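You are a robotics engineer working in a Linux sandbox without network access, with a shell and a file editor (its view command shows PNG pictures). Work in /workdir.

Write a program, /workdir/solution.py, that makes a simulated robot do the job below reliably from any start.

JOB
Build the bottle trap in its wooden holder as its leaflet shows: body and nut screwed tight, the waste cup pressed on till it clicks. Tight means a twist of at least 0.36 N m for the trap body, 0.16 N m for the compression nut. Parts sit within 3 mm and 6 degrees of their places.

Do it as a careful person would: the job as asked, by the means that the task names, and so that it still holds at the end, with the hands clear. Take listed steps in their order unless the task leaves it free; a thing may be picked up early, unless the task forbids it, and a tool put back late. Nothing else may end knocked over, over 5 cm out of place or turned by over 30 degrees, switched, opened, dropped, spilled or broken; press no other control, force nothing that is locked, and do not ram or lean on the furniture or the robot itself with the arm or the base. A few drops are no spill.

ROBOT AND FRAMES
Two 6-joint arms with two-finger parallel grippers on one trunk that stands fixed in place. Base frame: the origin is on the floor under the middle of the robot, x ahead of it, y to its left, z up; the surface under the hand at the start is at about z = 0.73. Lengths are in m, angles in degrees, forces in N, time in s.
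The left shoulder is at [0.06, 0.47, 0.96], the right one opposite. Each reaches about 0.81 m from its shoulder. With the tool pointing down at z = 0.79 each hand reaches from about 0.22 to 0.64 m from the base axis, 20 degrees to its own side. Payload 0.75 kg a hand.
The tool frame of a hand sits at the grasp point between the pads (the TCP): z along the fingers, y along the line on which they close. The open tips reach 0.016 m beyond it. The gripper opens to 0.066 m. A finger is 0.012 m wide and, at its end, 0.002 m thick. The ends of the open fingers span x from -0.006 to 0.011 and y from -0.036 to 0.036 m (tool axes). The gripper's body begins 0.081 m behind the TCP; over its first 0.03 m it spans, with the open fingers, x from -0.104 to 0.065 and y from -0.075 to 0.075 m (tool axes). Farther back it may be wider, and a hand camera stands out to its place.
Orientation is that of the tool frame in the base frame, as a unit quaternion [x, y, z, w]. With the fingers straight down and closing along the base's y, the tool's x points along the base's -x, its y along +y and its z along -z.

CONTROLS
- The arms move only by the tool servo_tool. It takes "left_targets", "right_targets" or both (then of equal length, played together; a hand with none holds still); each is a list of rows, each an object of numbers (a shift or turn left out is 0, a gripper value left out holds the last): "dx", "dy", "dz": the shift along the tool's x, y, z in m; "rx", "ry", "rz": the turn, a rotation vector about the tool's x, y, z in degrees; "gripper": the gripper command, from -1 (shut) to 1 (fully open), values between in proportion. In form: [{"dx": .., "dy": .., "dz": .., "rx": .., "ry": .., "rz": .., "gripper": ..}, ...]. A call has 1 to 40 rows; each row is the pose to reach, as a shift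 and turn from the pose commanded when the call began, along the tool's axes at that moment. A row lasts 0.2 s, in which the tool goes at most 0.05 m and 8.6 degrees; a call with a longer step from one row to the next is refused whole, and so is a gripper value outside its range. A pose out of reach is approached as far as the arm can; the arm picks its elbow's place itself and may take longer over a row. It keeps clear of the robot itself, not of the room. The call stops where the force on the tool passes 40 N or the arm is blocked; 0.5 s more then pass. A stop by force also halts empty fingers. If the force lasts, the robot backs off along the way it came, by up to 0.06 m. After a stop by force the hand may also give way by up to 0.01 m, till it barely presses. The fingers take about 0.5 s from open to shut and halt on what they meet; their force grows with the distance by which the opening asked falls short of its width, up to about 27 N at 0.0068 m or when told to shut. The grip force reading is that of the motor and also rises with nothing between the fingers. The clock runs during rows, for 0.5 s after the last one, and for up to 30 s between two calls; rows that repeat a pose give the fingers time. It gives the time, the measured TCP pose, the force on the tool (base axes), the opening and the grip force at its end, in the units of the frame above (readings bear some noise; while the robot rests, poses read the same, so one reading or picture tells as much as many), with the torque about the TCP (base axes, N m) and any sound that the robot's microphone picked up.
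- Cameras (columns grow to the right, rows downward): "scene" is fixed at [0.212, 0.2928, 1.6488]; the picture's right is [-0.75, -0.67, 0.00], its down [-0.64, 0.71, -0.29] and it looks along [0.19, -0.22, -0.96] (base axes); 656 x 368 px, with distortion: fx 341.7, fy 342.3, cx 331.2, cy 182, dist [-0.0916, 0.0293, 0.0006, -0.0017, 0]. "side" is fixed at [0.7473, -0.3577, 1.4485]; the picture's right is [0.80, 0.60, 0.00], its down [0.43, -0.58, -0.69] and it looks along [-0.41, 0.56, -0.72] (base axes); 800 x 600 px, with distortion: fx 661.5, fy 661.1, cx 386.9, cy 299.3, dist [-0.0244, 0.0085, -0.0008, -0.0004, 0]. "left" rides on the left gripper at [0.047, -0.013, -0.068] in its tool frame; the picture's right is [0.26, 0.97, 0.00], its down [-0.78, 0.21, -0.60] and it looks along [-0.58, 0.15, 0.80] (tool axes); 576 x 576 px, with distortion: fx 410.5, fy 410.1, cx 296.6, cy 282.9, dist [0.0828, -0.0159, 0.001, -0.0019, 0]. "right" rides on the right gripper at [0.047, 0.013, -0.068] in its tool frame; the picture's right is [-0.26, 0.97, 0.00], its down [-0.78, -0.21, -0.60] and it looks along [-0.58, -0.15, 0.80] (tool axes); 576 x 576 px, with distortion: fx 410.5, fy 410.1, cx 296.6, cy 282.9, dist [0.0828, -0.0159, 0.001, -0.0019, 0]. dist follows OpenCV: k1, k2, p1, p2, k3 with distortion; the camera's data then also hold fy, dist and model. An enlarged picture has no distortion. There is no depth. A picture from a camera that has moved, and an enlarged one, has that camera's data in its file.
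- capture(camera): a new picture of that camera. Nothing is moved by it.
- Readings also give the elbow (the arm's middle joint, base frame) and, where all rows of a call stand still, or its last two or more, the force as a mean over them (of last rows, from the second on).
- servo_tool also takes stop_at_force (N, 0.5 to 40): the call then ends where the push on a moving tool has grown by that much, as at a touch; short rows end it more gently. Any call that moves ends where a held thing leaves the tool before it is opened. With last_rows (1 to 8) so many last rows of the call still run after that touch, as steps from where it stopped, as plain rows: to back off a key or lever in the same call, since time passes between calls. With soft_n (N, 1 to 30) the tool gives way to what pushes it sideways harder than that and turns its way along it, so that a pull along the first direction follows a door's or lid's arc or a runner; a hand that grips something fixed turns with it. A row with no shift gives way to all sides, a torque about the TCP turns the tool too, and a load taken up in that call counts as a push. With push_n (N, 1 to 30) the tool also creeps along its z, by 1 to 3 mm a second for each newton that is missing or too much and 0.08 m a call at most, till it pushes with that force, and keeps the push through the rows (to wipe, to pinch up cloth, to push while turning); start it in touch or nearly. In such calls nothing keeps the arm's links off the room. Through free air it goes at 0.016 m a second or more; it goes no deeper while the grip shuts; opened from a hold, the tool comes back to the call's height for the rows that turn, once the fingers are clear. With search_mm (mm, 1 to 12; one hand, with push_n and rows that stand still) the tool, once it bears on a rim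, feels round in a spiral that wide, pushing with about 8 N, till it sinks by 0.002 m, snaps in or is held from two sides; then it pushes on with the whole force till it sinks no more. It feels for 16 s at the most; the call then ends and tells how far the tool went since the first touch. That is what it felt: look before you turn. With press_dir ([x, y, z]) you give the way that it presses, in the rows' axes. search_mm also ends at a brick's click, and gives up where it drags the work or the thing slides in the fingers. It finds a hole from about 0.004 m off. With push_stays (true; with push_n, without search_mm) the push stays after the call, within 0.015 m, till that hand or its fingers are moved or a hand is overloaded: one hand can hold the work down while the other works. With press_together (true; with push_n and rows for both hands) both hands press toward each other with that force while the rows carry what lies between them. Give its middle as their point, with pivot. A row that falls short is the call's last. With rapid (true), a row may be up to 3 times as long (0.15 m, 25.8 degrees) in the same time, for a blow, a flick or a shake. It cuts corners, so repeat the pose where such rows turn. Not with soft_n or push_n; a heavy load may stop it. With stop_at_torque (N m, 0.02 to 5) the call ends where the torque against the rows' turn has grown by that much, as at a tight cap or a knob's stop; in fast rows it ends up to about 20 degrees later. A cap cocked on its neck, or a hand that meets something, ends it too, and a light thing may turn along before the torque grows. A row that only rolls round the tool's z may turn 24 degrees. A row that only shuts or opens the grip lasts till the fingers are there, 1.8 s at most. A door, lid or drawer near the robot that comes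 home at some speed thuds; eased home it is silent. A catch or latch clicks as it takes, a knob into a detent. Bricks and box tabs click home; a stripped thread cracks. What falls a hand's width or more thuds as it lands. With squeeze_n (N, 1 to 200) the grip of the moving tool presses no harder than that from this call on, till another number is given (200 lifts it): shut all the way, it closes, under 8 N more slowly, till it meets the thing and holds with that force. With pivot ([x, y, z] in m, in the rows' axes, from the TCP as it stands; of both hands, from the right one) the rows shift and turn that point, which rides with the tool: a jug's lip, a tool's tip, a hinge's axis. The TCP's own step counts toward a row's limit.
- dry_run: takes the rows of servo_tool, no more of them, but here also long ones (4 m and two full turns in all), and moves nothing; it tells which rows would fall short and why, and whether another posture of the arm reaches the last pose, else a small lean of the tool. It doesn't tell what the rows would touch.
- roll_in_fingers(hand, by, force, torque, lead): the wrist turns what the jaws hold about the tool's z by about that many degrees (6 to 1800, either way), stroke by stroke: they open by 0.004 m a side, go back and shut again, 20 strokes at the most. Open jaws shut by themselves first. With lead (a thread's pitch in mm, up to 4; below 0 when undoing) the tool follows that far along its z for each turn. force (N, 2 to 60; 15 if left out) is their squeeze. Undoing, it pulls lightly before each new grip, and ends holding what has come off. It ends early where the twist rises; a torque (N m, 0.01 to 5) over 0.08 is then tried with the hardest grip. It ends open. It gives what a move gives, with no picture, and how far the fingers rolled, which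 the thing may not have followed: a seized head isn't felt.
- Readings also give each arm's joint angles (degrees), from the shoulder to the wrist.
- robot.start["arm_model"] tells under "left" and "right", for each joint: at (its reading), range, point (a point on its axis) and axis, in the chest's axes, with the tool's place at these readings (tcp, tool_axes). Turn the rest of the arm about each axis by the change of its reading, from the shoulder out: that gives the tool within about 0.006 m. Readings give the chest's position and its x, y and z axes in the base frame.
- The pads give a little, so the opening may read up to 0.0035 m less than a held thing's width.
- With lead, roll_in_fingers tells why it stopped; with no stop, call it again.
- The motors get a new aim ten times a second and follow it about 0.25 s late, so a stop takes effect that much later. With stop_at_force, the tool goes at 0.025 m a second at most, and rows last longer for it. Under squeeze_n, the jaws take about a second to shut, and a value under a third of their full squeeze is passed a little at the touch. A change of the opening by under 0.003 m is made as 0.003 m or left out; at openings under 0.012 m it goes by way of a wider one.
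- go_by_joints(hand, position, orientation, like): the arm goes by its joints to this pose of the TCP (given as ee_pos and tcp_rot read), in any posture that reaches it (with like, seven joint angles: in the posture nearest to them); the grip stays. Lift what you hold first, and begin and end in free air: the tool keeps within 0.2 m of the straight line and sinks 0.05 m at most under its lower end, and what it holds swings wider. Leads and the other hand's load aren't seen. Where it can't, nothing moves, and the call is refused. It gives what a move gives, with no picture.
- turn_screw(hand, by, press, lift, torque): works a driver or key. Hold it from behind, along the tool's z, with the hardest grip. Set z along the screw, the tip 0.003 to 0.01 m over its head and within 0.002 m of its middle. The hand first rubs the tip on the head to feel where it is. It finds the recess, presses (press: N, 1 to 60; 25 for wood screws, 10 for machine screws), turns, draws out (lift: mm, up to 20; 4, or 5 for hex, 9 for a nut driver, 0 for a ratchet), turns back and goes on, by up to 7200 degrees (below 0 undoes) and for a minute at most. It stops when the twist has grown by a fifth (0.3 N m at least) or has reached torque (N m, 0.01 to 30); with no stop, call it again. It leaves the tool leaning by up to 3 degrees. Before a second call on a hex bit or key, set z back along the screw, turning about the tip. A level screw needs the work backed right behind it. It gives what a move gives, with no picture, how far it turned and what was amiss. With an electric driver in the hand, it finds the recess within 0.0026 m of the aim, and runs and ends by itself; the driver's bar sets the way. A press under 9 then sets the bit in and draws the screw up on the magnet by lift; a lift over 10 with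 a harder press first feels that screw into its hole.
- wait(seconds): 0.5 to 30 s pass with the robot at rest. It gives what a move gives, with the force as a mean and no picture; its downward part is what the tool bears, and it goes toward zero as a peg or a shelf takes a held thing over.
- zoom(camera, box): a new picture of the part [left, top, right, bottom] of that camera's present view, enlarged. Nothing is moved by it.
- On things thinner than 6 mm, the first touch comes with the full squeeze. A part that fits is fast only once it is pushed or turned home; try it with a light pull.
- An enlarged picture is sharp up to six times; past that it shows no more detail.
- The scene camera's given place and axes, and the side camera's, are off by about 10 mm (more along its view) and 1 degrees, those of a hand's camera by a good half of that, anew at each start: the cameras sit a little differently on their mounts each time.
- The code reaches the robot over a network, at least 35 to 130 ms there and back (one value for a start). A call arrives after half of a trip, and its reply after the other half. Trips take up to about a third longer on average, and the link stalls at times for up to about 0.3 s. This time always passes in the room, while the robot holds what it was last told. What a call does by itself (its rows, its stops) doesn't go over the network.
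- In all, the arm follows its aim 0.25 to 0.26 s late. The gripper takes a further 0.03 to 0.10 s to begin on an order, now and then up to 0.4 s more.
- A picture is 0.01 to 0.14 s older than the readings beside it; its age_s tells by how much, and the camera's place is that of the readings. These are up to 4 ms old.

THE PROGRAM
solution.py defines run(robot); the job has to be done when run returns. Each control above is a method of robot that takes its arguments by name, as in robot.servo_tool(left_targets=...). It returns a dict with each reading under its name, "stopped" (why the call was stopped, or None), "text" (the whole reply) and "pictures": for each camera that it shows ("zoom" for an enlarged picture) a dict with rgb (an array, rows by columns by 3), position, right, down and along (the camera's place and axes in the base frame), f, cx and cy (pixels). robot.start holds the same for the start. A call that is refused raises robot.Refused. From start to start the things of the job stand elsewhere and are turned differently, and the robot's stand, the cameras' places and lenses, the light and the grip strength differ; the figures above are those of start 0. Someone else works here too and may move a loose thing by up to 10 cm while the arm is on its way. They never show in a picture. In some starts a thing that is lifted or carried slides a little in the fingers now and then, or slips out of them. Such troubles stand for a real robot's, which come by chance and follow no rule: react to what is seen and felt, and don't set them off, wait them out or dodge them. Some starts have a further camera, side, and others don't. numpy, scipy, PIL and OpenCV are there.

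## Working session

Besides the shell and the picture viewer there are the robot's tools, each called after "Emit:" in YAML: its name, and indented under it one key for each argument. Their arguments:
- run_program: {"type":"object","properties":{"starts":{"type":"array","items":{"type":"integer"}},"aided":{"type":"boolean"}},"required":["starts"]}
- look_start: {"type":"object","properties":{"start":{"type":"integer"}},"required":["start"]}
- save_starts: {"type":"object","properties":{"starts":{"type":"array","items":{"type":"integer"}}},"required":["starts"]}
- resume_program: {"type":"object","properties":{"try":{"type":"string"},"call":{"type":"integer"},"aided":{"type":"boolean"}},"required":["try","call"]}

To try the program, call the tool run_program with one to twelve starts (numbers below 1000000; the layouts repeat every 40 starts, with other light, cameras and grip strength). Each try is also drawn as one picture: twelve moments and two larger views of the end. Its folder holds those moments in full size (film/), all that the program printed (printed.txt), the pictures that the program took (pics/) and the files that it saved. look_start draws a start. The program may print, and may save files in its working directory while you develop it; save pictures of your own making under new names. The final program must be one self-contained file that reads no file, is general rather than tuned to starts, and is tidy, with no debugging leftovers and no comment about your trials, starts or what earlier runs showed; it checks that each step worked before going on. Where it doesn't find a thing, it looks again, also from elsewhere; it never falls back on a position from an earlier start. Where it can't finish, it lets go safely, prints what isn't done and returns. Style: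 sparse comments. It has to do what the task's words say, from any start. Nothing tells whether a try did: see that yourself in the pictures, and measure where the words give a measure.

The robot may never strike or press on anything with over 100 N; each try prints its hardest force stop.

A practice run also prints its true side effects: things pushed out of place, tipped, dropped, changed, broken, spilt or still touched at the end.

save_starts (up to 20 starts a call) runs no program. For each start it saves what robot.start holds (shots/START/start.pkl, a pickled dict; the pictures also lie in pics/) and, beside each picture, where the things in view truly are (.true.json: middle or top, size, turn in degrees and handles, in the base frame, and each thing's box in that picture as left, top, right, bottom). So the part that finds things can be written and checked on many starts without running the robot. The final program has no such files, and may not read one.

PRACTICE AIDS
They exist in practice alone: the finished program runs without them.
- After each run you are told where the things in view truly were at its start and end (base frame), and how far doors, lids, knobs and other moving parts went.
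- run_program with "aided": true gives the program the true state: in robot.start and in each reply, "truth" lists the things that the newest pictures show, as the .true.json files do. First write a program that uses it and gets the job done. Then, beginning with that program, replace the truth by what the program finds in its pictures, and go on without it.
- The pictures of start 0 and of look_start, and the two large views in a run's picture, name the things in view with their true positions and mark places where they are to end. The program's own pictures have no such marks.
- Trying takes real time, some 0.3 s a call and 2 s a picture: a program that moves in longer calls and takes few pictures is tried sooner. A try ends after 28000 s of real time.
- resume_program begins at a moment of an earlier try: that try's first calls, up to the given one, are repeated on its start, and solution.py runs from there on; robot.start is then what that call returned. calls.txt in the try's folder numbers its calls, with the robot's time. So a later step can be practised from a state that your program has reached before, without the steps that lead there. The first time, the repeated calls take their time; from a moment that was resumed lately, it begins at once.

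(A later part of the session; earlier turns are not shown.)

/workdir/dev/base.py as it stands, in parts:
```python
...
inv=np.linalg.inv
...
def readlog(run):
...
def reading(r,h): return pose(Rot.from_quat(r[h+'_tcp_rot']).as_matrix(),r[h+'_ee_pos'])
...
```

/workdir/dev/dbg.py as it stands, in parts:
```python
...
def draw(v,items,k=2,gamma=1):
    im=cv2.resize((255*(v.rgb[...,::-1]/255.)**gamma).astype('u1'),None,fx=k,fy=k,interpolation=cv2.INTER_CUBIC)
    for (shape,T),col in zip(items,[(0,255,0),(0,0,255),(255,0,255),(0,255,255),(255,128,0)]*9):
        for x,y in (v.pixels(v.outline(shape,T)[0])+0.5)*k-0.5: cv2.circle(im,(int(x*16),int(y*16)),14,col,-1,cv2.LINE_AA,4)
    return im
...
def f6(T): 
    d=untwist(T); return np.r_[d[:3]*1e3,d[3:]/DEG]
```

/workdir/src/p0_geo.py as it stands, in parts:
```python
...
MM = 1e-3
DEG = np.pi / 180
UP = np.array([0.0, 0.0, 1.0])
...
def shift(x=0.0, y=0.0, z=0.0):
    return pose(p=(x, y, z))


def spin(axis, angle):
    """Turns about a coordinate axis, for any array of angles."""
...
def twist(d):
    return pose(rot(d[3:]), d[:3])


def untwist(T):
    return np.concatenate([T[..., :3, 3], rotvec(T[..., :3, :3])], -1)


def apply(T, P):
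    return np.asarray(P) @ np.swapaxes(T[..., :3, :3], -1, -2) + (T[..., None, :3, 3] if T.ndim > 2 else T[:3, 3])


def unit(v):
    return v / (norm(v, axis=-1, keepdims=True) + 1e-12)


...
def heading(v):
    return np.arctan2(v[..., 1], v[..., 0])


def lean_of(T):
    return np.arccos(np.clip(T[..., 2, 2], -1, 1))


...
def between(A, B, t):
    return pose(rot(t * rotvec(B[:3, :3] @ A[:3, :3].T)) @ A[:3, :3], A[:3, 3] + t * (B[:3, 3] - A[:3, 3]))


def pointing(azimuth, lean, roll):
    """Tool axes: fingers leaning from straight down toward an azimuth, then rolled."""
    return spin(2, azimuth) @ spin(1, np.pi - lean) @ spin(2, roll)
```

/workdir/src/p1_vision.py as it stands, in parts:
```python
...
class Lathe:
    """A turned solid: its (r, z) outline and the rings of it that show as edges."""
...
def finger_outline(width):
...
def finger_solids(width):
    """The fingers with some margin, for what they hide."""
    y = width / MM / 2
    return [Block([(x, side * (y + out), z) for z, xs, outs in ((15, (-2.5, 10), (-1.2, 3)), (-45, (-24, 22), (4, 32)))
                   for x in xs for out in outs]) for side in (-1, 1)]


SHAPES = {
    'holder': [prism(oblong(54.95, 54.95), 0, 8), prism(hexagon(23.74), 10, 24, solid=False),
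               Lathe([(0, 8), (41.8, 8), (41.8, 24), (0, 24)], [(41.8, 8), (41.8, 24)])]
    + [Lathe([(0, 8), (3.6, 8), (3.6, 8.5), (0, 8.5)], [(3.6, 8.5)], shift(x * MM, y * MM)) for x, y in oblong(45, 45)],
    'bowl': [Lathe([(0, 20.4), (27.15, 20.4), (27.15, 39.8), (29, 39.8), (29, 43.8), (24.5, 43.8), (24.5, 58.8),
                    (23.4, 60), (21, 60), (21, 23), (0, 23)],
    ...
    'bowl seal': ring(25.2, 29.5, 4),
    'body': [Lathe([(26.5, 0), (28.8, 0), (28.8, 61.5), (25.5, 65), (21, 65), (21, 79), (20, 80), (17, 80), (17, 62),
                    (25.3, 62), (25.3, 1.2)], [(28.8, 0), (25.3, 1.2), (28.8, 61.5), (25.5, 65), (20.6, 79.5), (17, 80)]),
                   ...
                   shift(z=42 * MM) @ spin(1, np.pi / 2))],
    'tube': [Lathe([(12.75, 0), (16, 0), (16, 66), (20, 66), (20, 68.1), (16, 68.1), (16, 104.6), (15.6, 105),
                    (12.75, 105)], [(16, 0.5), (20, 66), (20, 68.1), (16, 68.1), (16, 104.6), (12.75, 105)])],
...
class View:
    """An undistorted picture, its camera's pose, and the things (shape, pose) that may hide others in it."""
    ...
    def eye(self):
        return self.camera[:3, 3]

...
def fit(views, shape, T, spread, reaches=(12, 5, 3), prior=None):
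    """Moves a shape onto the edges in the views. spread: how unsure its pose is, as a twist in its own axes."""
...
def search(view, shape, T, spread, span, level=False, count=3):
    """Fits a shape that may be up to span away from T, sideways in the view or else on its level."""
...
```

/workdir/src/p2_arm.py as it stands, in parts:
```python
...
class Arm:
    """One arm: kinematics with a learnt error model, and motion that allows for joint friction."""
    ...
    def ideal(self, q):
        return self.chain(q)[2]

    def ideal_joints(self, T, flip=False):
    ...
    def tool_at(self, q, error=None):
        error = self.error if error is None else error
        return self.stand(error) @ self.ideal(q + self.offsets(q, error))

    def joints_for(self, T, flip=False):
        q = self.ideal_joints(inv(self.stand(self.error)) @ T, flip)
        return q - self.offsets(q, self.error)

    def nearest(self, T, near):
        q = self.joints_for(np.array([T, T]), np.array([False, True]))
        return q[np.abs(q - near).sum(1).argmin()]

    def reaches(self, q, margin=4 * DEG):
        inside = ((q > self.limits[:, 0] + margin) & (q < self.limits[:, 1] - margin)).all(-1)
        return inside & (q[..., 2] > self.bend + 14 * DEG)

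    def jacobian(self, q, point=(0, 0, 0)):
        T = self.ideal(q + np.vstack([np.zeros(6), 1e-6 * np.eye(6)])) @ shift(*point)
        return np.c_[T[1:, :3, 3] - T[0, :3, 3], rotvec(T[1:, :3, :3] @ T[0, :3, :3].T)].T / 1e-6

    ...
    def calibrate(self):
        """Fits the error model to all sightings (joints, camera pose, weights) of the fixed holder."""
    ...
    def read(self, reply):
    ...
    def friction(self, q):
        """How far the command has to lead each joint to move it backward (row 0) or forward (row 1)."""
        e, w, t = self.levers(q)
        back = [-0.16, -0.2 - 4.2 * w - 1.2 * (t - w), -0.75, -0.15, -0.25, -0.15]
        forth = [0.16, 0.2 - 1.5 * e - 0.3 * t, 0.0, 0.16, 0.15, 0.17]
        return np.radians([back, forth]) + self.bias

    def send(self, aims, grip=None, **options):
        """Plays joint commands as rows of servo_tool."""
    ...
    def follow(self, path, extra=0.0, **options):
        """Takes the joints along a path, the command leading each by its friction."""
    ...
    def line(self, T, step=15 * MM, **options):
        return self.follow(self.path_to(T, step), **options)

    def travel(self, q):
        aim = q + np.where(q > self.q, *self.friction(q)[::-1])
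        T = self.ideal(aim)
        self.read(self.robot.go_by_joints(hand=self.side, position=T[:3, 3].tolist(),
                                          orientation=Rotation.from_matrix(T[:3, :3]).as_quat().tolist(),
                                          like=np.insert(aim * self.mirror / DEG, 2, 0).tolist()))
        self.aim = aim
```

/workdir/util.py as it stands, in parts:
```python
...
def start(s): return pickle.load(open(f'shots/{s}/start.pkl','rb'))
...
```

```bash
cd /workdir; cat src/p2_arm.py; cat dev/base.py dev/dbg.py util.py; cat solution.py
```

```text
from p0_geo import *


# -------------------------------------------------------------------- arms

class Arm:
    """One arm: kinematics with a learnt error model, and motion that allows for joint friction."""

    JOINTS = [0, 1, 3, 4, 5, 6]
    # joint offsets, sag, base shift and turn, camera shift and turn
    SPREAD = np.r_[[1.2 * DEG] * 6, [1.0 * DEG] * 3, [8 * MM] * 3, 0.1 * DEG, 0.1 * DEG, 2 * DEG,
                   [0.5 * MM] * 3, [0.4 * DEG] * 3]

    def __init__(self, robot, side):
        self.robot, self.side = robot, side
        self.sign = 1 if side == 'left' else -1
        model = robot.start['arm_model'][side]
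        points = apply(pose(np.array(robot.start['chest axes']).T, robot.start['chest position']),
                       np.vstack([model['point'], model['tcp']]))
        self.shoulder = points[1]
        self.upper, self.fore, self.hand = (norm(points[b] - points[a]) for a, b in ((1, 3), (3, 5), (5, 7)))
        rise = points[3] - points[1]
        self.mirror = np.where([1, 0, 0, 1, 0, 1], -np.sign(model['axis'][0][2]), 1)
        waist, pitch = np.radians(model['at'][:2]) * self.mirror[:2]
        self.bend = np.arctan2(rise[0] * np.cos(waist) - rise[1] * np.sin(waist), rise[2]) - pitch
        self.limits = np.radians(model['range'])[self.JOINTS]
        self.error = np.zeros(len(self.SPREAD))
        right, along = np.array([0.2564 * self.sign, 0.9666, 0]), np.array([-0.5779, 0.1531 * self.sign, 0.8016])
        self.mount = pose(Rotation.from_matrix(np.c_[right, np.cross(along, right), along]).as_matrix(),
                          [0.0476, -0.0126 * self.sign, -0.0683])
        self.sightings = []
        self.bias = np.zeros((2, 6))
        self.read(robot.start)
        self.aim = self.q + self.friction(self.q).mean(0)

    # kinematics

    def chain(self, q):
        """Elbow, wrist and tool frames of the ideal arm."""
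        q = np.moveaxis(np.asarray(q), -1, 0)
        elbow = shift(*self.shoulder) @ spin(2, -q[0]) @ spin(1, q[1] + self.bend) @ shift(z=self.upper)
        wrist = elbow @ spin(1, q[2] - self.bend) @ shift(z=self.fore) @ spin(2, -q[3])
        return elbow, wrist, wrist @ spin(1, q[4]) @ spin(2, -q[5]) @ shift(z=self.hand)

    def ideal(self, q):
        return self.chain(q)[2]

    def ideal_joints(self, T, flip=False):
        w = T[..., :3, 3] - self.hand * T[..., :3, 2] - self.shoulder
        d = norm(w, axis=-1)
        knee = np.arccos(np.clip((d ** 2 - self.upper ** 2 - self.fore ** 2) / (2 * self.upper * self.fore), -1, 1))
        q0, q2 = -heading(w), knee + self.bend
        q1 = (np.arccos(w[..., 2] / d) - self.bend
              - np.arctan2(self.fore * np.sin(knee), self.upper + self.fore * np.cos(knee)))
        R = spin(1, -q1 - q2) @ spin(2, q0) @ T
        s = np.where(flip, -1, 1)
        return np.stack([q0, q1, q2, -np.arctan2(s * R[..., 1, 2], s * R[..., 0, 2]), s * lean_of(R),
                         -np.arctan2(s * R[..., 2, 1], -s * R[..., 2, 0])], -1)

    def levers(self, q):
        """How far out the elbow, the wrist and the tool are from the shoulder."""
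        out = spin(2, -np.asarray(q)[..., 0])[..., :3, 0]
        return [((T[..., :3, 3] - self.shoulder) * out).sum(-1) for T in self.chain(q)]

    def offsets(self, q, error):
        e, w, t = self.levers(q)
        zero = 0 * e
        return error[:6] + np.stack([zero, error[6] * (e + w + t), error[7] * (w + t - 2 * e), zero,
                                     error[8] * 3 * (t - w), zero], -1)

    def stand(self, error):
        return shift(*self.shoulder) @ twist(error[9:15]) @ shift(*-self.shoulder)

    def tool_at(self, q, error=None):
        error = self.error if error is None else error
        return self.stand(error) @ self.ideal(q + self.offsets(q, error))

    def joints_for(self, T, flip=False):
        q = self.ideal_joints(inv(self.stand(self.error)) @ T, flip)
        return q - self.offsets(q, self.error)

    def nearest(self, T, near):
        q = self.joints_for(np.array([T, T]), np.array([False, True]))
        return q[np.abs(q - near).sum(1).argmin()]

    def reaches(self, q, margin=4 * DEG):
        inside = ((q > self.limits[:, 0] + margin) & (q < self.limits[:, 1] - margin)).all(-1)
        return inside & (q[..., 2] > self.bend + 14 * DEG)

    def jacobian(self, q, point=(0, 0, 0)):
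        T = self.ideal(q + np.vstack([np.zeros(6), 1e-6 * np.eye(6)])) @ shift(*point)
        return np.c_[T[1:, :3, 3] - T[0, :3, 3], rotvec(T[1:, :3, :3] @ T[0, :3, :3].T)].T / 1e-6

    @property
    def tool(self):
        return self.tool_at(self.q)

    @property
    def camera(self):
        return self.mount @ twist(self.error[15:])

    def calibrate(self):
        """Fits the error model to all sightings (joints, camera pose, weights) of the fixed holder."""
        q, seen, weight = (np.array(column) for column in zip(*self.sightings))

        def misfit(x):
            error = x * self.SPREAD
            D = self.tool_at(q, error) @ self.mount @ twist(error[15:]) @ inv(seen)
            return np.r_[np.einsum('nij,nj->ni', weight, untwist(D)).ravel(), x]

        self.error = least_squares(misfit, self.error / self.SPREAD, loss='soft_l1', f_scale=2).x * self.SPREAD

    # readings

    def read(self, reply):
        self.reply = reply
        self.width = reply[self.side + '_grip_width']
        T = pose(Rotation.from_quat(reply[self.side + '_tcp_rot']).as_matrix(), reply[self.side + '_ee_pos'])
        q = np.radians(reply[self.side + '_joint angles'])[self.JOINTS] * self.mirror
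        F, scale = self.ideal(q), np.r_[[0.15 * MM] * 3, [0.05 * DEG] * 3]
        J = self.jacobian(q) / scale[:, None]
        gap = np.r_[T[:3, 3] - F[:3, 3], rotvec(T[:3, :3] @ F[:3, :3].T)] / scale
        self.q = q + np.linalg.solve(J.T @ J + np.eye(6) / (0.05 * DEG) ** 2, J.T @ gap)
        return reply

    def rest(self, seconds=0.5):
        return self.read(self.robot.wait(seconds=seconds))

    # motion

    def friction(self, q):
        """How far the command has to lead each joint to move it backward (row 0) or forward (row 1)."""
        e, w, t = self.levers(q)
        back = [-0.16, -0.2 - 4.2 * w - 1.2 * (t - w), -0.75, -0.15, -0.25, -0.15]
        forth = [0.16, 0.2 - 1.5 * e - 0.3 * t, 0.0, 0.16, 0.15, 0.17]
        return np.radians([back, forth]) + self.bias

    def send(self, aims, grip=None, **options):
        """Plays joint commands as rows of servo_tool."""
        for first in range(0, len(aims), 40):
            steps = untwist(inv(self.ideal(self.aim)) @ self.ideal(np.array(aims[first:first + 40])))
            rows = [dict(zip(('dx', 'dy', 'dz', 'rx', 'ry', 'rz'), np.r_[d[:3], d[3:] / DEG].tolist())) for d in steps]
            if grip is not None:
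                rows = [dict(row, gripper=float(np.clip(grip / 0.033 - 1, -1, 1))) for row in rows]
            reply = self.read(self.robot.servo_tool(**{self.side + '_targets': rows}, **options))
            self.aim = aims[first + len(rows) - 1].copy()
            if reply['stopped']:
                self.aim = self.q + self.friction(self.q).mean(0)
                break
        return reply

    def follow(self, path, extra=0.0, **options):
        """Takes the joints along a path, the command leading each by its friction."""
        at, lead, way, aims = self.q.copy(), self.aim - self.q, np.zeros(6), []
        for q in path:
            moving = np.abs(q - at) > 0.04 * DEG
            way = np.where(moving, np.sign(q - at), way)
            band = self.friction(q) + extra
            wanted = np.where(way > 0, band[1], np.where(way < 0, band[0], np.clip(lead, *band)))
            if np.abs(wanted - lead).max() > 0.5 * DEG:
                aims += [at + (lead + wanted) / 2, at + wanted]
            lead, at = wanted, np.where(moving, q, at)
            aims.append(at + lead)
        reply = self.send(aims + aims[-1:], **options)
        return way

    def path_to(self, T, step=15 * MM, turn=5 * DEG):
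        A = self.tool
        count = int(max(norm(T[:3, 3] - A[:3, 3]) / step, norm(rotvec(T[:3, :3] @ A[:3, :3].T)) / turn)) + 1
        path = [self.q]
        for k in range(1, count + 1):
            path.append(self.nearest(between(A, T, k / count), path[-1]))
        return path[1:]

    def line(self, T, step=15 * MM, **options):
        return self.follow(self.path_to(T, step), **options)

    def travel(self, q):
        aim = q + np.where(q > self.q, *self.friction(q)[::-1])
        T = self.ideal(aim)
        self.read(self.robot.go_by_joints(hand=self.side, position=T[:3, 3].tolist(),
                                          orientation=Rotation.from_matrix(T[:3, :3]).as_quat().tolist(),
                                          like=np.insert(aim * self.mirror / DEG, 2, 0).tolist()))
        self.aim = aim
import numpy as np, pickle, time, os
from scipy.spatial.transform import Rotation as Rot
def pose(R=np.eye(3),p=(0,0,0)):
    T=np.eye(4); T[:3,:3]=R; T[:3,3]=p; return T
def rot(v): return Rot.from_rotvec(v).as_matrix()
def rvec(R): return Rot.from_matrix(R).as_rotvec()
inv=np.linalg.inv
class Log:
    """Robot proxy that keeps every call."""
    def __init__(s,robot):
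        s.r=robot; s.start=robot.start; s.Refused=robot.Refused; s.f=open('log.pkl','wb'); s.n=0
        s.put('start',{},robot.start)
    def put(s,name,kw,r):
        d={k:v for k,v in r.items()}
        if 'pictures' in d:
            import cv2
            d['pictures']={c:{**{a:b for a,b in p.items() if a!='rgb'},'png':cv2.imencode('.png',p['rgb'],[cv2.IMWRITE_PNG_COMPRESSION,1])[1]} for c,p in d['pictures'].items()}
        pickle.dump((s.n,name,kw,d),s.f); s.f.flush()
    def note(s,**kw): pickle.dump((s.n,'note',kw,{}),s.f); s.f.flush()
    def __getattr__(s,name):
        def call(**kw):
            s.n+=1
            r=getattr(s.r,name)(**kw); s.put(name,kw,r); return r
        return call
def readlog(run):
    import glob,cv2
    f=open(glob.glob(f'/workdir/runs/{run}*/log.pkl')[0],'rb'); out=[]
    while True:
        try: e=pickle.load(f)
        except Exception: break
        for p in e[3].get('pictures',{}).values(): p['rgb']=cv2.imdecode(p.pop('png'),1)
        out.append(e)
    return out
def reading(r,h): return pose(Rot.from_quat(r[h+'_tcp_rot']).as_matrix(),r[h+'_ee_pos'])
class Kin:
    def __init__(s,m,chest=(0,0,0.96)):
        k=[0,1,3,4,5,6]
        s.at=np.radians(m['at'])[k]; s.pt=np.array(m['point'])[k]+chest; s.ax=np.array(m['axis'])[k]; s.ax/=np.linalg.norm(s.ax,axis=1)[:,None]
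        s.rng=np.radians(m['range'])[k]
        s.T0=pose(Rot.from_matrix(np.array(m['tool_axes']).T).as_matrix(),np.array(m['tcp'])+chest)
    def fk(s,q,full=False):
        T=np.eye(4); P=[];A=[]
        for i in range(6):
            P.append(T[:3,:3]@s.pt[i]+T[:3,3]); A.append(T[:3,:3]@s.ax[i])
            R=rot(s.ax[i]*(q[i]-s.at[i])); T=T@pose(R,s.pt[i]-R@s.pt[i])
        T=T@s.T0
        if not full: return T
        P=np.array(P);A=np.array(A)
        return T,np.vstack([np.cross(A,T[:3,3]-P).T,A.T]),P,A
    def ik(s,T,q):
        q=np.array(q,float)
        for _ in range(60):
            F,J,_,_=s.fk(q,True)
            e=np.r_[T[:3,3]-F[:3,3],rvec(T[:3,:3]@F[:3,:3].T)]
            if np.abs(e).max()<1e-6: return q
            d=np.linalg.solve(J.T@J+1e-6*np.eye(6),J.T@e); q+=d*min(1,0.3/np.abs(d).max())
        return None
def joints(r,h): return np.radians(r[h+'_joint angles'])[[0,1,3,4,5,6]]
DOWN=np.diag([-1.,1,-1])
def tool(yaw=0,tilt=0,az=None):
    """yaw: heading of -x tool; tilt: lean of the fingers toward azimuth az"""
    az=yaw if az is None else az
    a=np.radians(az)
    return rot(np.radians(tilt)*np.array([np.sin(a),-np.cos(a),0]))@rot([0,0,np.radians(yaw)])@DOWN
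class Arm0:
    def __init__(s,robot,h):
        s.r=robot;s.h=h;s.last=robot.start;s.cmd=reading(robot.start,h);s.kin=Kin(robot.start['arm_model'][h])
    def rows(s,Ts,grip=None,**kw):
        out=[]
        for T in Ts:
            D=inv(s.cmd)@T; v=np.degrees(rvec(D[:3,:3]))
            row=dict(dx=D[0,3],dy=D[1,3],dz=D[2,3],rx=v[0],ry=v[1],rz=v[2]); row={k:float(x) for k,x in row.items()}
            if grip is not None: row['gripper']=grip
            out.append(row)
        s.last=s.r.servo_tool(**{s.h+'_targets':out},**kw); s.cmd=Ts[-1].copy(); s.r.note(hand=s.h,cmd=s.cmd)
        if s.last['stopped']: print('stopped',s.last['stopped'])
        return s.last
    def line(s,T,step=0.03,ang=7,hold=1,**kw):
        A=s.cmd; v=rvec(T[:3,:3]@A[:3,:3].T); d=T[:3,3]-A[:3,3]
        n=max(1,int(np.ceil(max(np.linalg.norm(d)/step,np.degrees(np.linalg.norm(v))/ang))))
        Ts=[pose(rot(v*k/n)@A[:3,:3],A[:3,3]+d*k/n) for k in range(1,n+1)]+[T]*hold
        for i in range(0,len(Ts),40): r=s.rows(Ts[i:i+40],**kw)
        return r
    def go(s,T,like=None):
        kw={} if like is None else {'like':like}
        s.last=s.r.go_by_joints(hand=s.h,position=[float(x) for x in T[:3,3]],orientation=[float(x) for x in Rot.from_matrix(T[:3,:3]).as_quat()],**kw); s.cmd=T.copy(); s.r.note(hand=s.h,cmd=s.cmd)
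        return s.last
    @property
    def T(s): return reading(s.last,s.h)
def project(p,X):
    P=np.asarray(X,float)-p['position']; a=P@p['along']; u=P@p['right']/a; v=P@p['down']/a
    k=p.get('dist',[0]*5); r2=u*u+v*v; d=1+k[0]*r2+k[1]*r2*r2
    return np.stack([p['f']*(u*d+2*k[2]*u*v+k[3]*(r2+2*u*u))+p['cx'],p.get('fy',p['f'])*(v*d+k[2]*(r2+2*v*v)+2*k[3]*u*v)+p['cy']],-1)
def zoom_at(robot,cam,p,X,times):
    h,w=p['rgb'].shape[:2]; u,v=project(p,X)
    a,b=w/times/2,h/times/2
    u=np.clip(u,a,w-a); v=np.clip(v,b,h-b)
    return robot.zoom(camera=cam,box=[float(u-a),float(v-b),float(u+a),float(v+b)])
import sys; sys.path[:0]=['/workdir','/workdir/src']
from p1_vision import *
from util import mont
np.set_printoptions(precision=2,suppress=True,linewidth=170)
def draw(v,items,k=2,gamma=1):
    im=cv2.resize((255*(v.rgb[...,::-1]/255.)**gamma).astype('u1'),None,fx=k,fy=k,interpolation=cv2.INTER_CUBIC)
    for (shape,T),col in zip(items,[(0,255,0),(0,0,255),(255,0,255),(0,255,255),(255,128,0)]*9):
        for x,y in (v.pixels(v.outline(shape,T)[0])+0.5)*k-0.5: cv2.circle(im,(int(x*16),int(y*16)),14,col,-1,cv2.LINE_AA,4)
    return im
def crop(v,im,X,rad,out=470):
    k=im.shape[1]/v.size[0]; c=(v.pixels(np.array(X,float))+.5)*k; r=rad*v.f/norm(X-v.eye)*k
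    M=np.array([[1,0,r-c[0]],[0,1,r-c[1]]])*out/(2*r)
    return cv2.warpAffine(im,M,(out,out),flags=cv2.INTER_AREA)
def f6(T): 
    d=untwist(T); return np.r_[d[:3]*1e3,d[3:]/DEG]
import json,glob,os,pickle,numpy as np,cv2
def mont(ims,cols,path,scale=1.0,labels=None):
    ims=[cv2.resize(i,None,fx=scale,fy=scale,interpolation=cv2.INTER_AREA if scale<1 else cv2.INTER_CUBIC) if scale!=1 else i.copy() for i in ims]
    ims=[cv2.cvtColor(i,cv2.COLOR_GRAY2BGR) if i.ndim==2 else i for i in ims]
    h=max(i.shape[0] for i in ims); w=max(i.shape[1] for i in ims)
    rows=(len(ims)+cols-1)//cols
    o=np.zeros((rows*h,cols*w,3),np.uint8)
    for j,im in enumerate(ims):
        if labels is not None: cv2.putText(im,str(labels[j]),(4,18),0,0.6,(0,255,255),2)
        o[(j//cols)*h:(j//cols)*h+im.shape[0],(j%cols)*w:(j%cols)*w+im.shape[1]]=im
    cv2.imwrite(path,o)
def start(s): return pickle.load(open(f'shots/{s}/start.pkl','rb'))
def truth(s):
    th={}
    for f in glob.glob(f'shots/{s}/pics/*.true.json'):
        for t in json.load(open(f))['things']: th[t['name']]=t
    return th
def bgr(p): return cv2.cvtColor(p['rgb'],cv2.COLOR_RGB2BGR)
def plots(series,cols,path,W=420,H=300):
    """series: list of (title,[(x,y,colour,line)])"""
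    ims=[]
    for title,ss in series:
        im=np.full((H,W,3),255,'u1'); X=np.concatenate([s[0] for s in ss]); Y=np.concatenate([s[1] for s in ss])
        x0,x1,y0,y1=X.min(),X.max()+1e-9,Y.min(),Y.max()+1e-9
        f=lambda x,y:(int(45+(x-x0)/(x1-x0)*(W-55)),int(H-20-(y-y0)/(y1-y0)*(H-45)))
        for lo,hi,ax in((x0,x1,0),(y0,y1,1)):
            st=10**np.floor(np.log10((hi-lo)/3)); st*=5 if (hi-lo)/st>16 else 2 if (hi-lo)/st>8 else 1
            for t in np.arange(np.ceil(lo/st),hi/st)*st:
                a,b=(f(t,y0),f(t,y1)) if ax==0 else (f(x0,t),f(x1,t)); cv2.line(im,a,b,(225,225,225))
                cv2.putText(im,'%g'%round(t,6),(a[0]-10,H-5) if ax==0 else (2,a[1]+4),0,.38,(0,0,0))
        for s in ss:
            P=[f(x,y) for x,y in zip(s[0],s[1])]; c=s[2] if len(s)>2 else (200,0,0)
            for p in P: cv2.circle(im,p,2,c,-1)
            if len(s)>3: cv2.polylines(im,[np.array(P)],False,c)
        cv2.putText(im,title,(50,15),0,.5,(0,0,0)); ims.append(im)
    mont(ims,cols,path)
import sys; sys.path[:0]=['/workdir/dev','/workdir/src']
from base import Log
from p2_arm import *
np.set_printoptions(precision=2,suppress=True,linewidth=170)
def run(robot):
    rng=np.random.default_rng(1)
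    L,R=Arm(robot,'left'),Arm(robot,'right')
    for A in (R,L): A.travel(A.joints_for(shift(0.3,0.5*A.sign,1.0)@pointing(0,0,0)))
    kp=np.array([118,126,196,33,86,20])*DEG
    A=L; az=-45*DEG
    A.travel(A.joints_for(shift(0.06+.53*np.cos(az),0.47+.53*np.sin(az),0.9)@pointing(az,.2,.3)))
    def E():
        r=A.rest(.6); tau=-A.jacobian(A.q,(0,0,-.19)).T@np.r_[r['left_mean force'],r['left_torque']]
        return tau/kp-(A.aim-A.q-A.friction(A.q).mean(0))/DEG
    def rnd(s): return A.q+A.friction(A.q).mean(0)+rng.uniform(-1,1,6)*DEG*s
    for name in 'ABCS':
        out=[]
        for i in range(14):
            a=rnd(.5 if name!='S' else .1); b=A.aim.copy()
            A.send({'A':[a],'B':[a]*10,'C':[b+(a-b)*k/10 for k in range(1,11)],'S':[a]}[name]); out.append(E())
        print(name,np.mean(out,0),np.std(out,0))
    for i in range(5): A.send([A.aim]); print('same',E(),A.q/DEG)
    a=A.aim.copy()
    for i in range(5): A.send([a+[0,-.5*DEG,0,0,0,0],a]); print('jog',E(),A.q/DEG)
    for j in (5,4,2):
      for i in range(12): A.send([A.aim+np.eye(6)[j]*.1*DEG]); print('ramp',j,E(),A.q/DEG)
```

View /workdir/start0/pics/000_side.png

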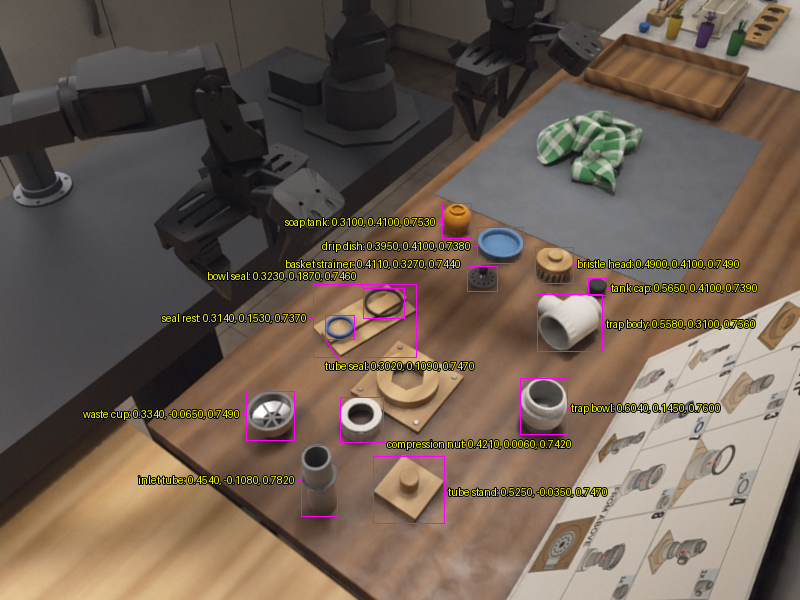

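```bash
cd /workdir; cat shots/0/pics/000_side.true.json | python3 -c "
import json,sys
d=json.load(sys.stdin)
print(d.keys())
for t in d['things']: print({k:v for k,v in t.items() if k!='box'})
"; ls v | head -80; cat runs/004_start0/calls.txt | head -20; cat t.py | head -60
```

```text
dict_keys(['time_s', 'things'])
{'name': 'trap bowl', 'centre': [0.604, 0.145, 0.76], 'size': [0.058, 0.058, 0.06], 'yaw': -52.0, 'tilt': 0, 'foot_top_z': [0.73, 0.79]}
{'name': 'bowl seal', 'centre': [0.323, 0.187, 0.746], 'size': [0.059, 0.059, 0.004], 'yaw': -105.0, 'tilt': 0, 'foot_top_z': [0.744, 0.748]}
{'name': 'inlet tube', 'centre': [0.454, -0.108, 0.782], 'size': [0.04, 0.04, 0.105], 'yaw': 43.0, 'tilt': 0, 'foot_top_z': [0.73, 0.835]}
{'name': 'tube seal', 'centre': [0.302, 0.109, 0.747], 'size': [0.041, 0.041, 0.006], 'yaw': -105.0, 'tilt': 0, 'foot_top_z': [0.744, 0.75]}
{'name': 'basket strainer', 'centre': [0.411, 0.327, 0.744], 'size': [0.047, 0.047, 0.029], 'yaw': 158.0, 'tilt': 0, 'foot_top_z': [0.73, 0.759]}
{'name': 'trap body', 'centre': [0.558, 0.31, 0.756], 'size': [0.081, 0.058, 0.08], 'yaw': 165.0, 'tilt': 90, 'foot_top_z': [0.72, 0.793]}
{'name': 'compression nut', 'centre': [0.421, 0.006, 0.742], 'size': [0.054, 0.054, 0.024], 'yaw': 73.0, 'tilt': 0, 'foot_top_z': [0.73, 0.754]}
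{'name': 'waste cup', 'centre': [0.334, -0.065, 0.749], 'size': [0.06, 0.06, 0.039], 'yaw': 102.0, 'tilt': 0, 'foot_top_z': [0.73, 0.769]}
{'name': 'soap tank', 'centre': [0.31, 0.41, 0.753], 'size': [0.047, 0.047, 0.046], 'yaw': -90.0, 'tilt': 0, 'foot_top_z': [0.73, 0.776]}
{'name': 'drip dish', 'centre': [0.395, 0.41, 0.738], 'size': [0.074, 0.074, 0.016], 'yaw': -90.0, 'tilt': 0, 'foot_top_z': [0.73, 0.746]}
{'name': 'bristle head', 'centre': [0.49, 0.41, 0.749], 'size': [0.056, 0.056, 0.039], 'yaw': -90.0, 'tilt': 0, 'foot_top_z': [0.73, 0.769]}
{'name': 'tube stand', 'centre': [0.525, -0.035, 0.747], 'size': [0.06, 0.06, 0.034], 'yaw': -90.0, 'tilt': 0, 'foot_top_z': [0.73, 0.764]}
{'name': 'tank cap', 'centre': [0.565, 0.41, 0.739], 'size': [0.027, 0.027, 0.018], 'yaw': -90.0, 'tilt': 0, 'foot_top_z': [0.73, 0.748]}
{'name': 'seal rest', 'centre': [0.314, 0.153, 0.737], 'size': [0.07, 0.14, 0.014], 'yaw': -15.0, 'tilt': 0, 'foot_top_z': [0.73, 0.744]}
D.pkl
Ts.pkl
Ts2.pkl
a.png
b.png
c.png
d.png
fric.pkl
sc0.png
sc12.png
sc18.png
sc6.png
summ.txt
1 2.3 s go_by_joints
2 3.9 s go_by_joints
3 3.9 s capture
4 4.0 s zoom
5 4.1 s zoom
6 4.1 s zoom
7 4.2 s zoom
8 4.3 s zoom
9 4.4 s zoom
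10 4.4 s zoom
11 4.5 s zoom
12 4.6 s zoom
13 4.7 s zoom
14 4.8 s capture
15 4.9 s zoom
16 5.0 s zoom
17 5.1 s zoom
18 5.2 s zoom
19 5.3 s zoom
20 5.4 s zoom
import sys; sys.path.insert(0,'dev')
from dims import *; from base import readlog; import time
lg=readlog('009'); Z={}
th={t['name']:t for t in lg[0][3]['truth']}
for n,name,kw,d in lg:
    if name=='note' and 'part' in kw: part=kw['part']
    if name=='zoom': Z.setdefault(part,[]).append(View(d['pictures']['zoom']))
c=np.array(th['trap body']['centre']); Rb=(spin(2,165*DEG)@spin(1,13*DEG)@spin(0,np.pi/2))[:3,:3]
def body(p):
    rb,zb,r,z2,rc,z3,rn,rt,rti,ri,zo,ro,L,roi,rot_,r0=p
    return [Lathe([(ri,0),(r0,0),(rb,1),(rb,zb),(r,zb),(r,z2),(rc,z3),(rn,z3),(rn,79),(rt,80),(rti,80),(rti,62),(ri,62)],[(ri,0),(r0,0),(rb,zb),(r,z2),(rc,z3),(rt,80),(rti,80)]),
            Lathe([(roi,27),(ro,27),(ro,L-1),(rot_,L),(roi,L)],[(rot_,L),(roi,L)],shift(z=zo*MM)@spin(1,np.pi/2))]
p=[29.2,14,28.6,61,25.5,65,21,20.3,17,25.5,40,17,52,14,16.5,28.4]
T=pose(Rb,c-Rb@[.0115,0,.04]); V=Z['trap body']
Ts=[search(v,body(p),T,[.005]*3+[.03,.03,.1],.012).pose for v in V]
p,Ts=dims(body,p,1,V,Ts,[.005]*3+[.02,.02,.1],(12,12,10,8,8,6,6,5,4,4,3,3))
out=[crop(v,draw(v,[(body(p),T)]),apply(T,[.008,0,.04]),.055,600) for v,T in zip(V,Ts)]
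for T in Ts: print(T[2]*[1,1,1,1e3])
mont(out[:6],3,'v/a.png')
```

```bash
cd /workdir; cat > t6.py <<'E'
import sys; sys.path[:0]=['dev','src']
from dbg import *; from base import readlog,reading; from util import *
for s in range(0,20,3):
    st=start(s)
    for h in ('left','right'):
        p=st['pictures'][h]; v=View(p); print(s,h,f6(inv(reading(st,h))@v.given),p['f'],p['cx'],p['rgb'].shape)
print(st['arm_model']['left']['range'],st['arm_model']['right']['range'])
lg=readlog('009')
k=0
for n,name,kw,d in lg:
    if name in('capture','zoom') and k<6:
        k+=1;p=list(d['pictures'].values())[0]; print(name,kw,p['position'],p['along'],p['f'],p['cx'],p['cy'],p['rgb'].shape,list(p))
E
python3 t6.py
```

```text
0 left [ 49.02 -13.02 -68.06 -31.15 -23.95  72.45] 410.5 296.6 (576, 576, 3)
0 right [ 47.19  11.87 -68.26 -25.7  -33.27 100.9 ] 410.5 296.6 (576, 576, 3)
3 left [ 46.94 -11.76 -67.52 -31.21 -23.92  72.44] 410.5 296.6 (576, 576, 3)
3 right [ 48.22  12.95 -68.02 -25.69 -33.43 100.71] 410.5 296.6 (576, 576, 3)
6 left [ 46.05 -11.44 -68.2  -31.1  -23.97  72.42] 410.5 296.6 (576, 576, 3)
6 right [ 48.01  13.25 -68.12 -25.68 -33.3  100.81] 410.5 296.6 (576, 576, 3)
9 left [ 48.92 -12.82 -68.26 -31.09 -23.94  72.41] 410.5 296.6 (576, 576, 3)
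9 right [ 47.01  11.65 -68.09 -25.61 -33.33 100.74] 410.5 296.6 (576, 576, 3)
12 left [ 46.55 -12.72 -68.26 -31.13 -23.89  72.42] 410.5 296.6 (576, 576, 3)
12 right [ 46.21  12.98 -67.19 -25.61 -33.25 100.8 ] 410.5 296.6 (576, 576, 3)
15 left [ 47.74 -13.3  -67.2  -31.04 -23.94  72.43] 410.5 296.6 (576, 576, 3)
15 right [ 47.29  13.61 -68.16 -25.53 -33.4  100.81] 410.5 296.6 (576, 576, 3)
18 left [ 46.38 -13.47 -68.19 -31.12 -23.93  72.41] 410.5 296.6 (576, 576, 3)
18 right [ 46.89  13.34 -68.23 -25.76 -33.46 100.87] 410.5 296.6 (576, 576, 3)
[[-175.0, 175.0], [-104.0, 70.0], [0.0, 0.0], [2.0, 178.0], [-175.0, 175.0], [-105.0, 126.0], [-175.0, 175.0]] [[-175.0, 175.0], [-104.0, 70.0], [0.0, 0.0], [2.0, 178.0], [-175.0, 175.0], [-105.0, 126.0], [-175.0, 175.0]]
capture {'camera': 'left'} [0.49 0.32 0.93] [ 0.58 -0.03 -0.81] 410.5 296.6 282.9 (576, 576, 3) ['position', 'right', 'down', 'along', 'f', 'cx', 'cy', 'fy', 'dist', 'model', 'age_s', 'rgb']
zoom {'camera': 'left', 'box': [125.57488744599758, 17.224535040903163, 450.82150556037595, 342.4711531552815]} [0.49 0.32 0.93] [ 0.58 -0.03 -0.81] 737.7 301.8 466.8 (576, 576, 3) ['position', 'right', 'down', 'along', 'f', 'cx', 'cy', 'age_s', 'rgb']
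capture {'camera': 'left'} [0.39 0.35 0.89] [ 0.89 -0.13 -0.44] 410.5 296.6 282.9 (576, 576, 3) ['position', 'right', 'down', 'along', 'f', 'cx', 'cy', 'fy', 'dist', 'model', 'age_s', 'rgb']
zoom {'camera': 'left', 'box': [138.34963186742755, 50.91522165769436, 420.3290941753751, 332.8946839656419]} [0.39 0.35 0.89] [ 0.89 -0.13 -0.44] 848.0 322.1 470.9 (576, 576, 3) ['position', 'right', 'down', 'along', 'f', 'cx', 'cy', 'age_s', 'rgb']
capture {'camera': 'left'} [0.48 0.4  0.93] [ 0.53 -0.56 -0.64] 410.5 296.6 282.9 (576, 576, 3) ['position', 'right', 'down', 'along', 'f', 'cx', 'cy', 'fy', 'dist', 'model', 'age_s', 'rgb']
zoom {'camera': 'left', 'box': [148.233849550314, 21.435256131149742, 440.8871342898753, 314.08854087071103]} [0.48 0.4  0.93] [ 0.53 -0.56 -0.63] 816.5 291.3 510.2 (576, 576, 3) ['position', 'right', 'down', 'along', 'f', 'cx', 'cy', 'age_s', 'rgb']
```

```bash
cd /workdir; python3 - <<'E'
import re
s=open('src/p1_vision.py').read()
a=s.index("    'body': [Lathe"); b=s.index("    'tube': [Lathe")
s=s[:a]+"""    'body': [Lathe([(26, 0), (28.9, 0), (29.6, 1), (29.6, 14), (29, 14), (29, 61), (26.2, 64.9), (20.9, 64.9), (20.9, 79),
                    (20, 80), (17, 80), (17, 62), (26, 62)],
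                   [(26, 0), (29.1, 0.2), (29.6, 14), (29, 61), (26.2, 64.9), (20.1, 80), (17, 80)]),
             Lathe([(15, 27), (17.55, 27), (17.55, 51.1), (17, 52.1), (15, 52.1)], [(17, 52.1), (15, 52.1)],
                   shift(z=40 * MM) @ spin(1, np.pi / 2))],
"""+s[b:]
open('src/p1_vision.py','w').write(s)
E
cat > src/p3_hand.py <<'E'
from p1_vision import *
from p2_arm import *


# ------------------------------------------------------------------- hands

OPEN = 66 * MM
PADS = shift(3.6 * MM, 0, 12 * MM)


def frame_in(lens, camera, point, radius):
    """The zoom box that shows a ball round a point."""
    size, X = np.array(lens['rgb'].shape[1::-1]), apply(inv(camera), point)
    half = size / 2 * np.clip(2 * radius * lens['f'] / X[2] / size.min(), 1 / 6, 1)
    middle = np.clip(X[:2] / X[2] * lens['f'] + [lens['cx'], lens['cy']], half, size - half)
    return np.r_[middle - half, middle + half].tolist()


class Hand(Arm):
    """An arm with its gripper and camera."""

    STIFFNESS = np.array([118, 126, 196, 33, 86, 20.0])

    def __init__(self, robot, side):
        super().__init__(robot, side)
        self.lens = robot.start['pictures'][side]

    def look(self, point=None, radius=None, screens=()):
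        camera = self.tool @ self.camera
        if point is None:
            picture = self.robot.capture(camera=self.side)['pictures'][self.side]
        else:
            box = frame_in(self.lens, camera, point, radius)
            picture = self.robot.zoom(camera=self.side, box=box)['pictures']['zoom']
        return View(picture, camera, [(finger_solids(self.width), self.tool)] + list(screens))

    def find_mount(self, views):
        """Places the camera on the hand by where it sees the open fingers."""
        rgb = np.median([view.rgb for view in views], 0).astype(np.uint8)
        view = View(dict({key: self.lens[key] for key in ('position', 'right', 'down', 'along', 'f', 'cx', 'cy')},
                         rgb=rgb), self.mount)
        found = max((search(view, finger_outline(self.width), shift(z=z * MM), [5 * MM] * 3 + [1e-4] * 3, 14 * MM)
                     for z in (-7, 0, 7)), key=lambda found: found.score)
        self.mount = inv(found.pose) @ self.mount
        return found.score

    def sight(self, q, view, found, place):
        """Notes where the camera was, from its view of a fixed thing whose place is known."""
        seen = place @ inv(found.pose) @ view.camera
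        cover = inv(found.information + np.eye(6)) + np.diag([0.2 * MM] * 3 + [0.08 * DEG] * 3) ** 2
        self.sightings.append((q, seen, place, np.linalg.cholesky(inv(cover)).T))

    def grip(self, width, rows=1, **options):
        return self.send([self.aim] * rows, width, **options)

    def relax(self):
        """Centres the command in the friction band, so that the arm doesn't creep."""
        middle = self.q + self.friction(self.q).mean(0)
        self.send([(self.aim + middle) / 2, middle])

    def settle(self, T, tolerance=0.6 * MM, tries=5, point=(0, 0, 0)):
        for _ in range(tries):
            gap = apply(T, point) - apply(self.tool, point)
            if norm(gap * [1, 1, 0.5]) < tolerance:
                break
            self.line(T)

    def strain(self, force, point):
        """The lead on the joints that makes the tool bear on something with a force."""
        torque = self.jacobian(self.q, point)[:3].T @ force
        band = self.friction(self.q)
        share = np.clip(torque / self.STIFFNESS / (0.3 * DEG), -1, 1)
        return torque / self.STIFFNESS + band.mean(0) + share * (band[1] - band[0]) / 2

    def effort(self):
        """The joint torques that the motors exert beyond the arm's weight."""
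        wrench = np.r_[self.reply[self.side + '_wrist_force'], self.reply[self.side + '_torque']]
        return -self.jacobian(self.q, (0, 0, -self.hand)).T @ wrench
E
python3 - <<'E'
s=open('/workdir/src/p2_arm.py').read()
s=s.replace('''        """Fits the error model to all sightings (joints, camera pose, weights) of the fixed holder."""
        q, seen, weight = (np.array(column) for column in zip(*self.sightings))
''','''        """Fits the error model to all sightings (joints, camera pose, thing's pose, weights)."""
        q, seen, place, weight = (np.array(column) for column in zip(*self.sightings))
''').replace("D = self.tool_at(q, error) @ self.mount @ twist(error[15:]) @ inv(seen)","D = inv(place) @ self.tool_at(q, error) @ self.mount @ twist(error[15:]) @ inv(seen) @ place")
open('/workdir/src/p2_arm.py','w').write(s)
E
cat > dev/ex.py <<'E'
import sys,time,pickle; sys.path[:0]=['/workdir/dev','/workdir/src','/workdir']
from base import Log
from p3_hand import *
from dbg import draw,crop,f6,mont
NAMES={'trap bowl':'bowl','bowl seal':'bowl seal','trap body':'body','inlet tube':'tube','tube seal':'tube seal','compression nut':'nut','waste cup':'cup','basket strainer':'strainer'}
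CNT=[0]
def snap(v,items,tag):
    CNT[0]+=1; cv2.imwrite('d%02d_%s.jpg'%(CNT[0],tag.replace(' ','_')),draw(v,items,1.5))
def calib(A,H):
    to=heading(H[:3,3]-A.shoulder); views=[]; qs=[]
    for k,(az,lean,roll,h,back) in enumerate([(0,10,0,.16,.06),(0,25,-50,.14,.08),(30,15,60,.16,.06),(0,0,120,.2,-.0),(-40,20,-110,.18,.0),(0,40,0,.15,.11),(-30,20,30,.22,.05)]):
        R=pointing(to+az*DEG,lean*DEG,roll*DEG); cam=R@A.camera
        # picture centre a bit short of the holder
        d=unit(cam[:3,2]+.35*R[:3,2]); eye=H[:3,3]+.016*UP-d*(h+.06)/-d[2]
        T=shift(*eye-cam[:3,3])@R
        q=A.nearest(T,A.q)
        for _ in range(20):
            if A.reaches(q): break
            T=shift(*-.01*unit((T[:3,3]-A.shoulder)*[1,1,0]))@T; q=A.nearest(T,A.q)
        A.travel(q); A.relax()
        v=A.look(); views.append(v); qs.append(A.q.copy())
        t=time.time()
        f=search(v,SHAPES['holder'],H,[.01]*3+[.04]*3,.04 if k==0 else .012)
        f=fit([v],SHAPES['holder'],f.pose,[.01]*3+[.04]*3)
        print(k,T[:3,3]*1e3,f6(inv(H)@f.pose),'%.2f %d'%(f.score,f.count),'%.2fs'%(time.time()-t)); snap(v,[(SHAPES['holder'],f.pose)],'cal')
        A.sight(A.q.copy(),v,f,H); A.SPREAD=Arm.SPREAD.copy(); A.SPREAD[15:18]=4*MM; A.calibrate()
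    m=A.mount.copy(); print('mount',A.find_mount(views),f6(A.mount@inv(m)),'from holder',m[:3,:3]@A.error[15:18]*1e3)
    A.SPREAD=Arm.SPREAD; A.error[15:18]=0; A.calibrate(); print(A.error/A.SPREAD)
    for q,seen,place,w in A.sightings: print('  res',f6(inv(place)@A.tool_at(q)@A.camera@inv(seen)@place))
def save(obj): pickle.dump(obj,open('/workdir/v/state.pkl','wb'))
def state(A): return {k:v for k,v in A.__dict__.items() if k not in('robot','reply','lens')}
E
cat > solution.py <<'E'
import sys; sys.path[:0]=['/workdir/dev','/workdir/src']
from ex import *
def run(robot):
    L,R=Hand(robot,'left'),Hand(robot,'right')
    R.travel(R.joints_for(shift(0.3,0.5*R.sign,1.0)@pointing(0,0,0)))
    H=shift(.432,.087,.73)
    calib(L,H)
    pickle.dump(state(L),open('/workdir/v/L0.pkl','wb'))
E
```

```text
(no output)
```

Emit:
run_program:
  starts: [0]
  aided: true

```text
start 0: the program crashed; ended at 18 s after 17 calls; force stops 0; side effects: none; picture: runs/013_start0/film.png
truly, at the start (base frame, m): trap bowl middle [0.604, 0.145, 0.76], turned -52.0 degrees; bowl seal middle [0.323, 0.187, 0.746], turned -105.0 degrees; inlet tube middle [0.454, -0.108, 0.782], turned 43.0 degrees; tube seal middle [0.302, 0.109, 0.747], turned -105.0 degrees; basket strainer middle [0.411, 0.327, 0.744], turned 158.0 degrees; trap body middle [0.558, 0.31, 0.756], turned 165.0 degrees; compression nut middle [0.421, 0.006, 0.742], turned 73.0 degrees; waste cup middle [0.334, -0.065, 0.749], turned 102.0 degrees; soap tank middle [0.31, 0.41, 0.753], turned -90.0 degrees; drip dish middle [0.395, 0.41, 0.738], turned -90.0 degrees; bristle head middle [0.49, 0.41, 0.749], turned -90.0 degrees; tube stand middle [0.525, -0.035, 0.747], turned -90.0 degrees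; tank cap middle [0.565, 0.41, 0.739], turned -90.0 degrees; seal rest middle [0.314, 0.153, 0.737], turned -15.0 degrees
truly, at the end (base frame, m): trap bowl middle [0.604, 0.145, 0.76], turned -52.0 degrees; bowl seal middle [0.323, 0.187, 0.746], turned -105.0 degrees; inlet tube middle [0.454, -0.108, 0.782], turned 43.0 degrees; tube seal middle [0.302, 0.109, 0.747], turned -105.0 degrees; basket strainer middle [0.411, 0.327, 0.744], turned 158.0 degrees; trap body middle [0.558, 0.31, 0.756], turned 165.0 degrees; compression nut middle [0.421, 0.006, 0.742], turned 73.0 degrees; waste cup middle [0.334, -0.065, 0.749], turned 102.0 degrees; seal rest middle [0.314, 0.153, 0.737], turned -15.0 degrees; plate divider middle [0.375, -0.48, 0.778], turned -90.0 degrees; plate divider middle [0.415, -0.48, 0.778], turned -90.0 degrees; tube stand middle [0.525, -0.035, 0.747], turned -90.0 degrees; plate divider middle [0.455, -0.48, 0.778], turned -90.0 degrees; plate divider middle [0.495, -0.48, 0.778], turned -90.0 degrees; divider block middle [0.455, -0.48, 0.741], turned -90.0 degrees; plate divider middle [0.535, -0.48, 0.778], turned -90.0 degrees
0 [344.56 148.36 907.  ] [ 2.82 -2.98  2.74 -0.58  0.44 -0.98] 0.91 322 0.13s
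1 [308.23 113.9  892.79] [-0.13 -0.15  0.26 -0.28 -0.23 -0.2 ] 0.91 314 0.12s
2 [349.1  170.54 910.36] [-0.08 -0.06  0.5   0.14  0.07  0.05] 0.90 318 0.12s
3 [506.05 127.04 938.11] [-0.41  1.72 -1.76 -0.12 -0.3  -0.25] 0.88 308 0.11s
4 [373.89 102.54 911.85] [ 0.25  0.28 -0.29 -0.17 -0.17 -0.08] 0.90 340 0.13s
Traceback (most recent call last):
  File "solution.py", line 7, in run
    calib(L,H)
    ~~~~~^^^^^
  File "/workdir/dev/ex.py", line 20, in calib
    A.travel(q); A.relax()
    ~~~~~~~~^^^
  File "/workdir/src/p2_arm.py", line 181, in travel
    self.read(self.robot.go_by_joints(hand=self.side, position=T[:3, 3].tolist(),
              ~~~~~~~~~~~~~~~~~~~~~~~^^^^^^^^^^^^^^^^^^^^^^^^^^^^^^^^^^^^^^^^^^^^
Refused: it found no way there; nothing moved
```

```bash
cd /workdir; python3 - <<'E'
s=open('/workdir/src/p2_arm.py').read()
a=s.index("    def travel(self, q):")
s=s[:a]+'''    def sweep(self, a, b):
        """The straight way through joint space, in steps that one row can make."""
        path = a + np.linspace(0, 1, 201)[:, None] * (b - a)
        T = self.ideal(path)
        steps = untwist(inv(T[:-1]) @ T[1:])
        size = np.max([norm(steps[:, :3], axis=1) / (35 * MM), norm(steps[:, 3:], axis=1) / (6.5 * DEG),
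                       np.full(200, np.abs(b - a).max() / 200 / (9 * DEG))], 0)
        gone = np.r_[0, np.cumsum(size)]
        return path[np.searchsorted(gone, np.linspace(0, gone[-1], int(gone[-1]) + 2)[1:] - 1e-9)]

    def travel(self, q, **options):
        return self.follow(self.sweep(self.q, q), **options)
'''
s=s.replace('''    def nearest(self, T, near):
        q = self.joints_for(np.array([T, T]), np.array([False, True]))
        return q[np.abs(q - near).sum(1).argmin()]

''','')
s=s.replace("def ideal_joints(self, T, flip=False):","def ideal_joints(self, T):").replace('''        s = np.where(flip, -1, 1)
        return np.stack([q0, q1, q2, -np.arctan2(s * R[..., 1, 2], s * R[..., 0, 2]), s * lean_of(R),
                         -np.arctan2(s * R[..., 2, 1], -s * R[..., 2, 0])], -1)
''','''        return np.stack([q0, q1, q2, -heading(R[..., 2]), lean_of(R), -np.arctan2(R[..., 2, 1], -R[..., 2, 0])], -1)
''').replace("def joints_for(self, T, flip=False):","def joints_for(self, T):").replace("@ T, flip)","@ T)")
s=s.replace('''        path = [self.q]
        for k in range(1, count + 1):
            path.append(self.nearest(between(A, T, k / count), path[-1]))
        return path[1:]
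''','''        return self.joints_for(np.array([between(A, T, (k + 1) / count) for k in range(count)]))
''').replace("return inside & (q[..., 2] > self.bend + 14 * DEG)","return inside & (q[..., 2] > self.bend + 14 * DEG) & (q[..., 4] > 18 * DEG)")
s=s.replace('''        reply = self.send(aims + aims[-1:], **options)
        return way
''','''        return self.send(aims + aims[-1:], **options)
''')
open('/workdir/src/p2_arm.py','w').write(s)
s=open('/workdir/dev/ex.py').read()
s=s.replace("A.nearest(T,A.q)","A.joints_for(T)").replace("(0,40,0,.15,.11)","(40,35,0,.15,.11)").replace("            if A.reaches(q): break","            if q[2]>A.bend+.3: break").replace("print(k,T[:3,3]*1e3","print(k,q/DEG,(A.q-q)/DEG,T[:3,3]*1e3")
open('/workdir/dev/ex.py','w').write(s)
E
```

```text
(no output)
```

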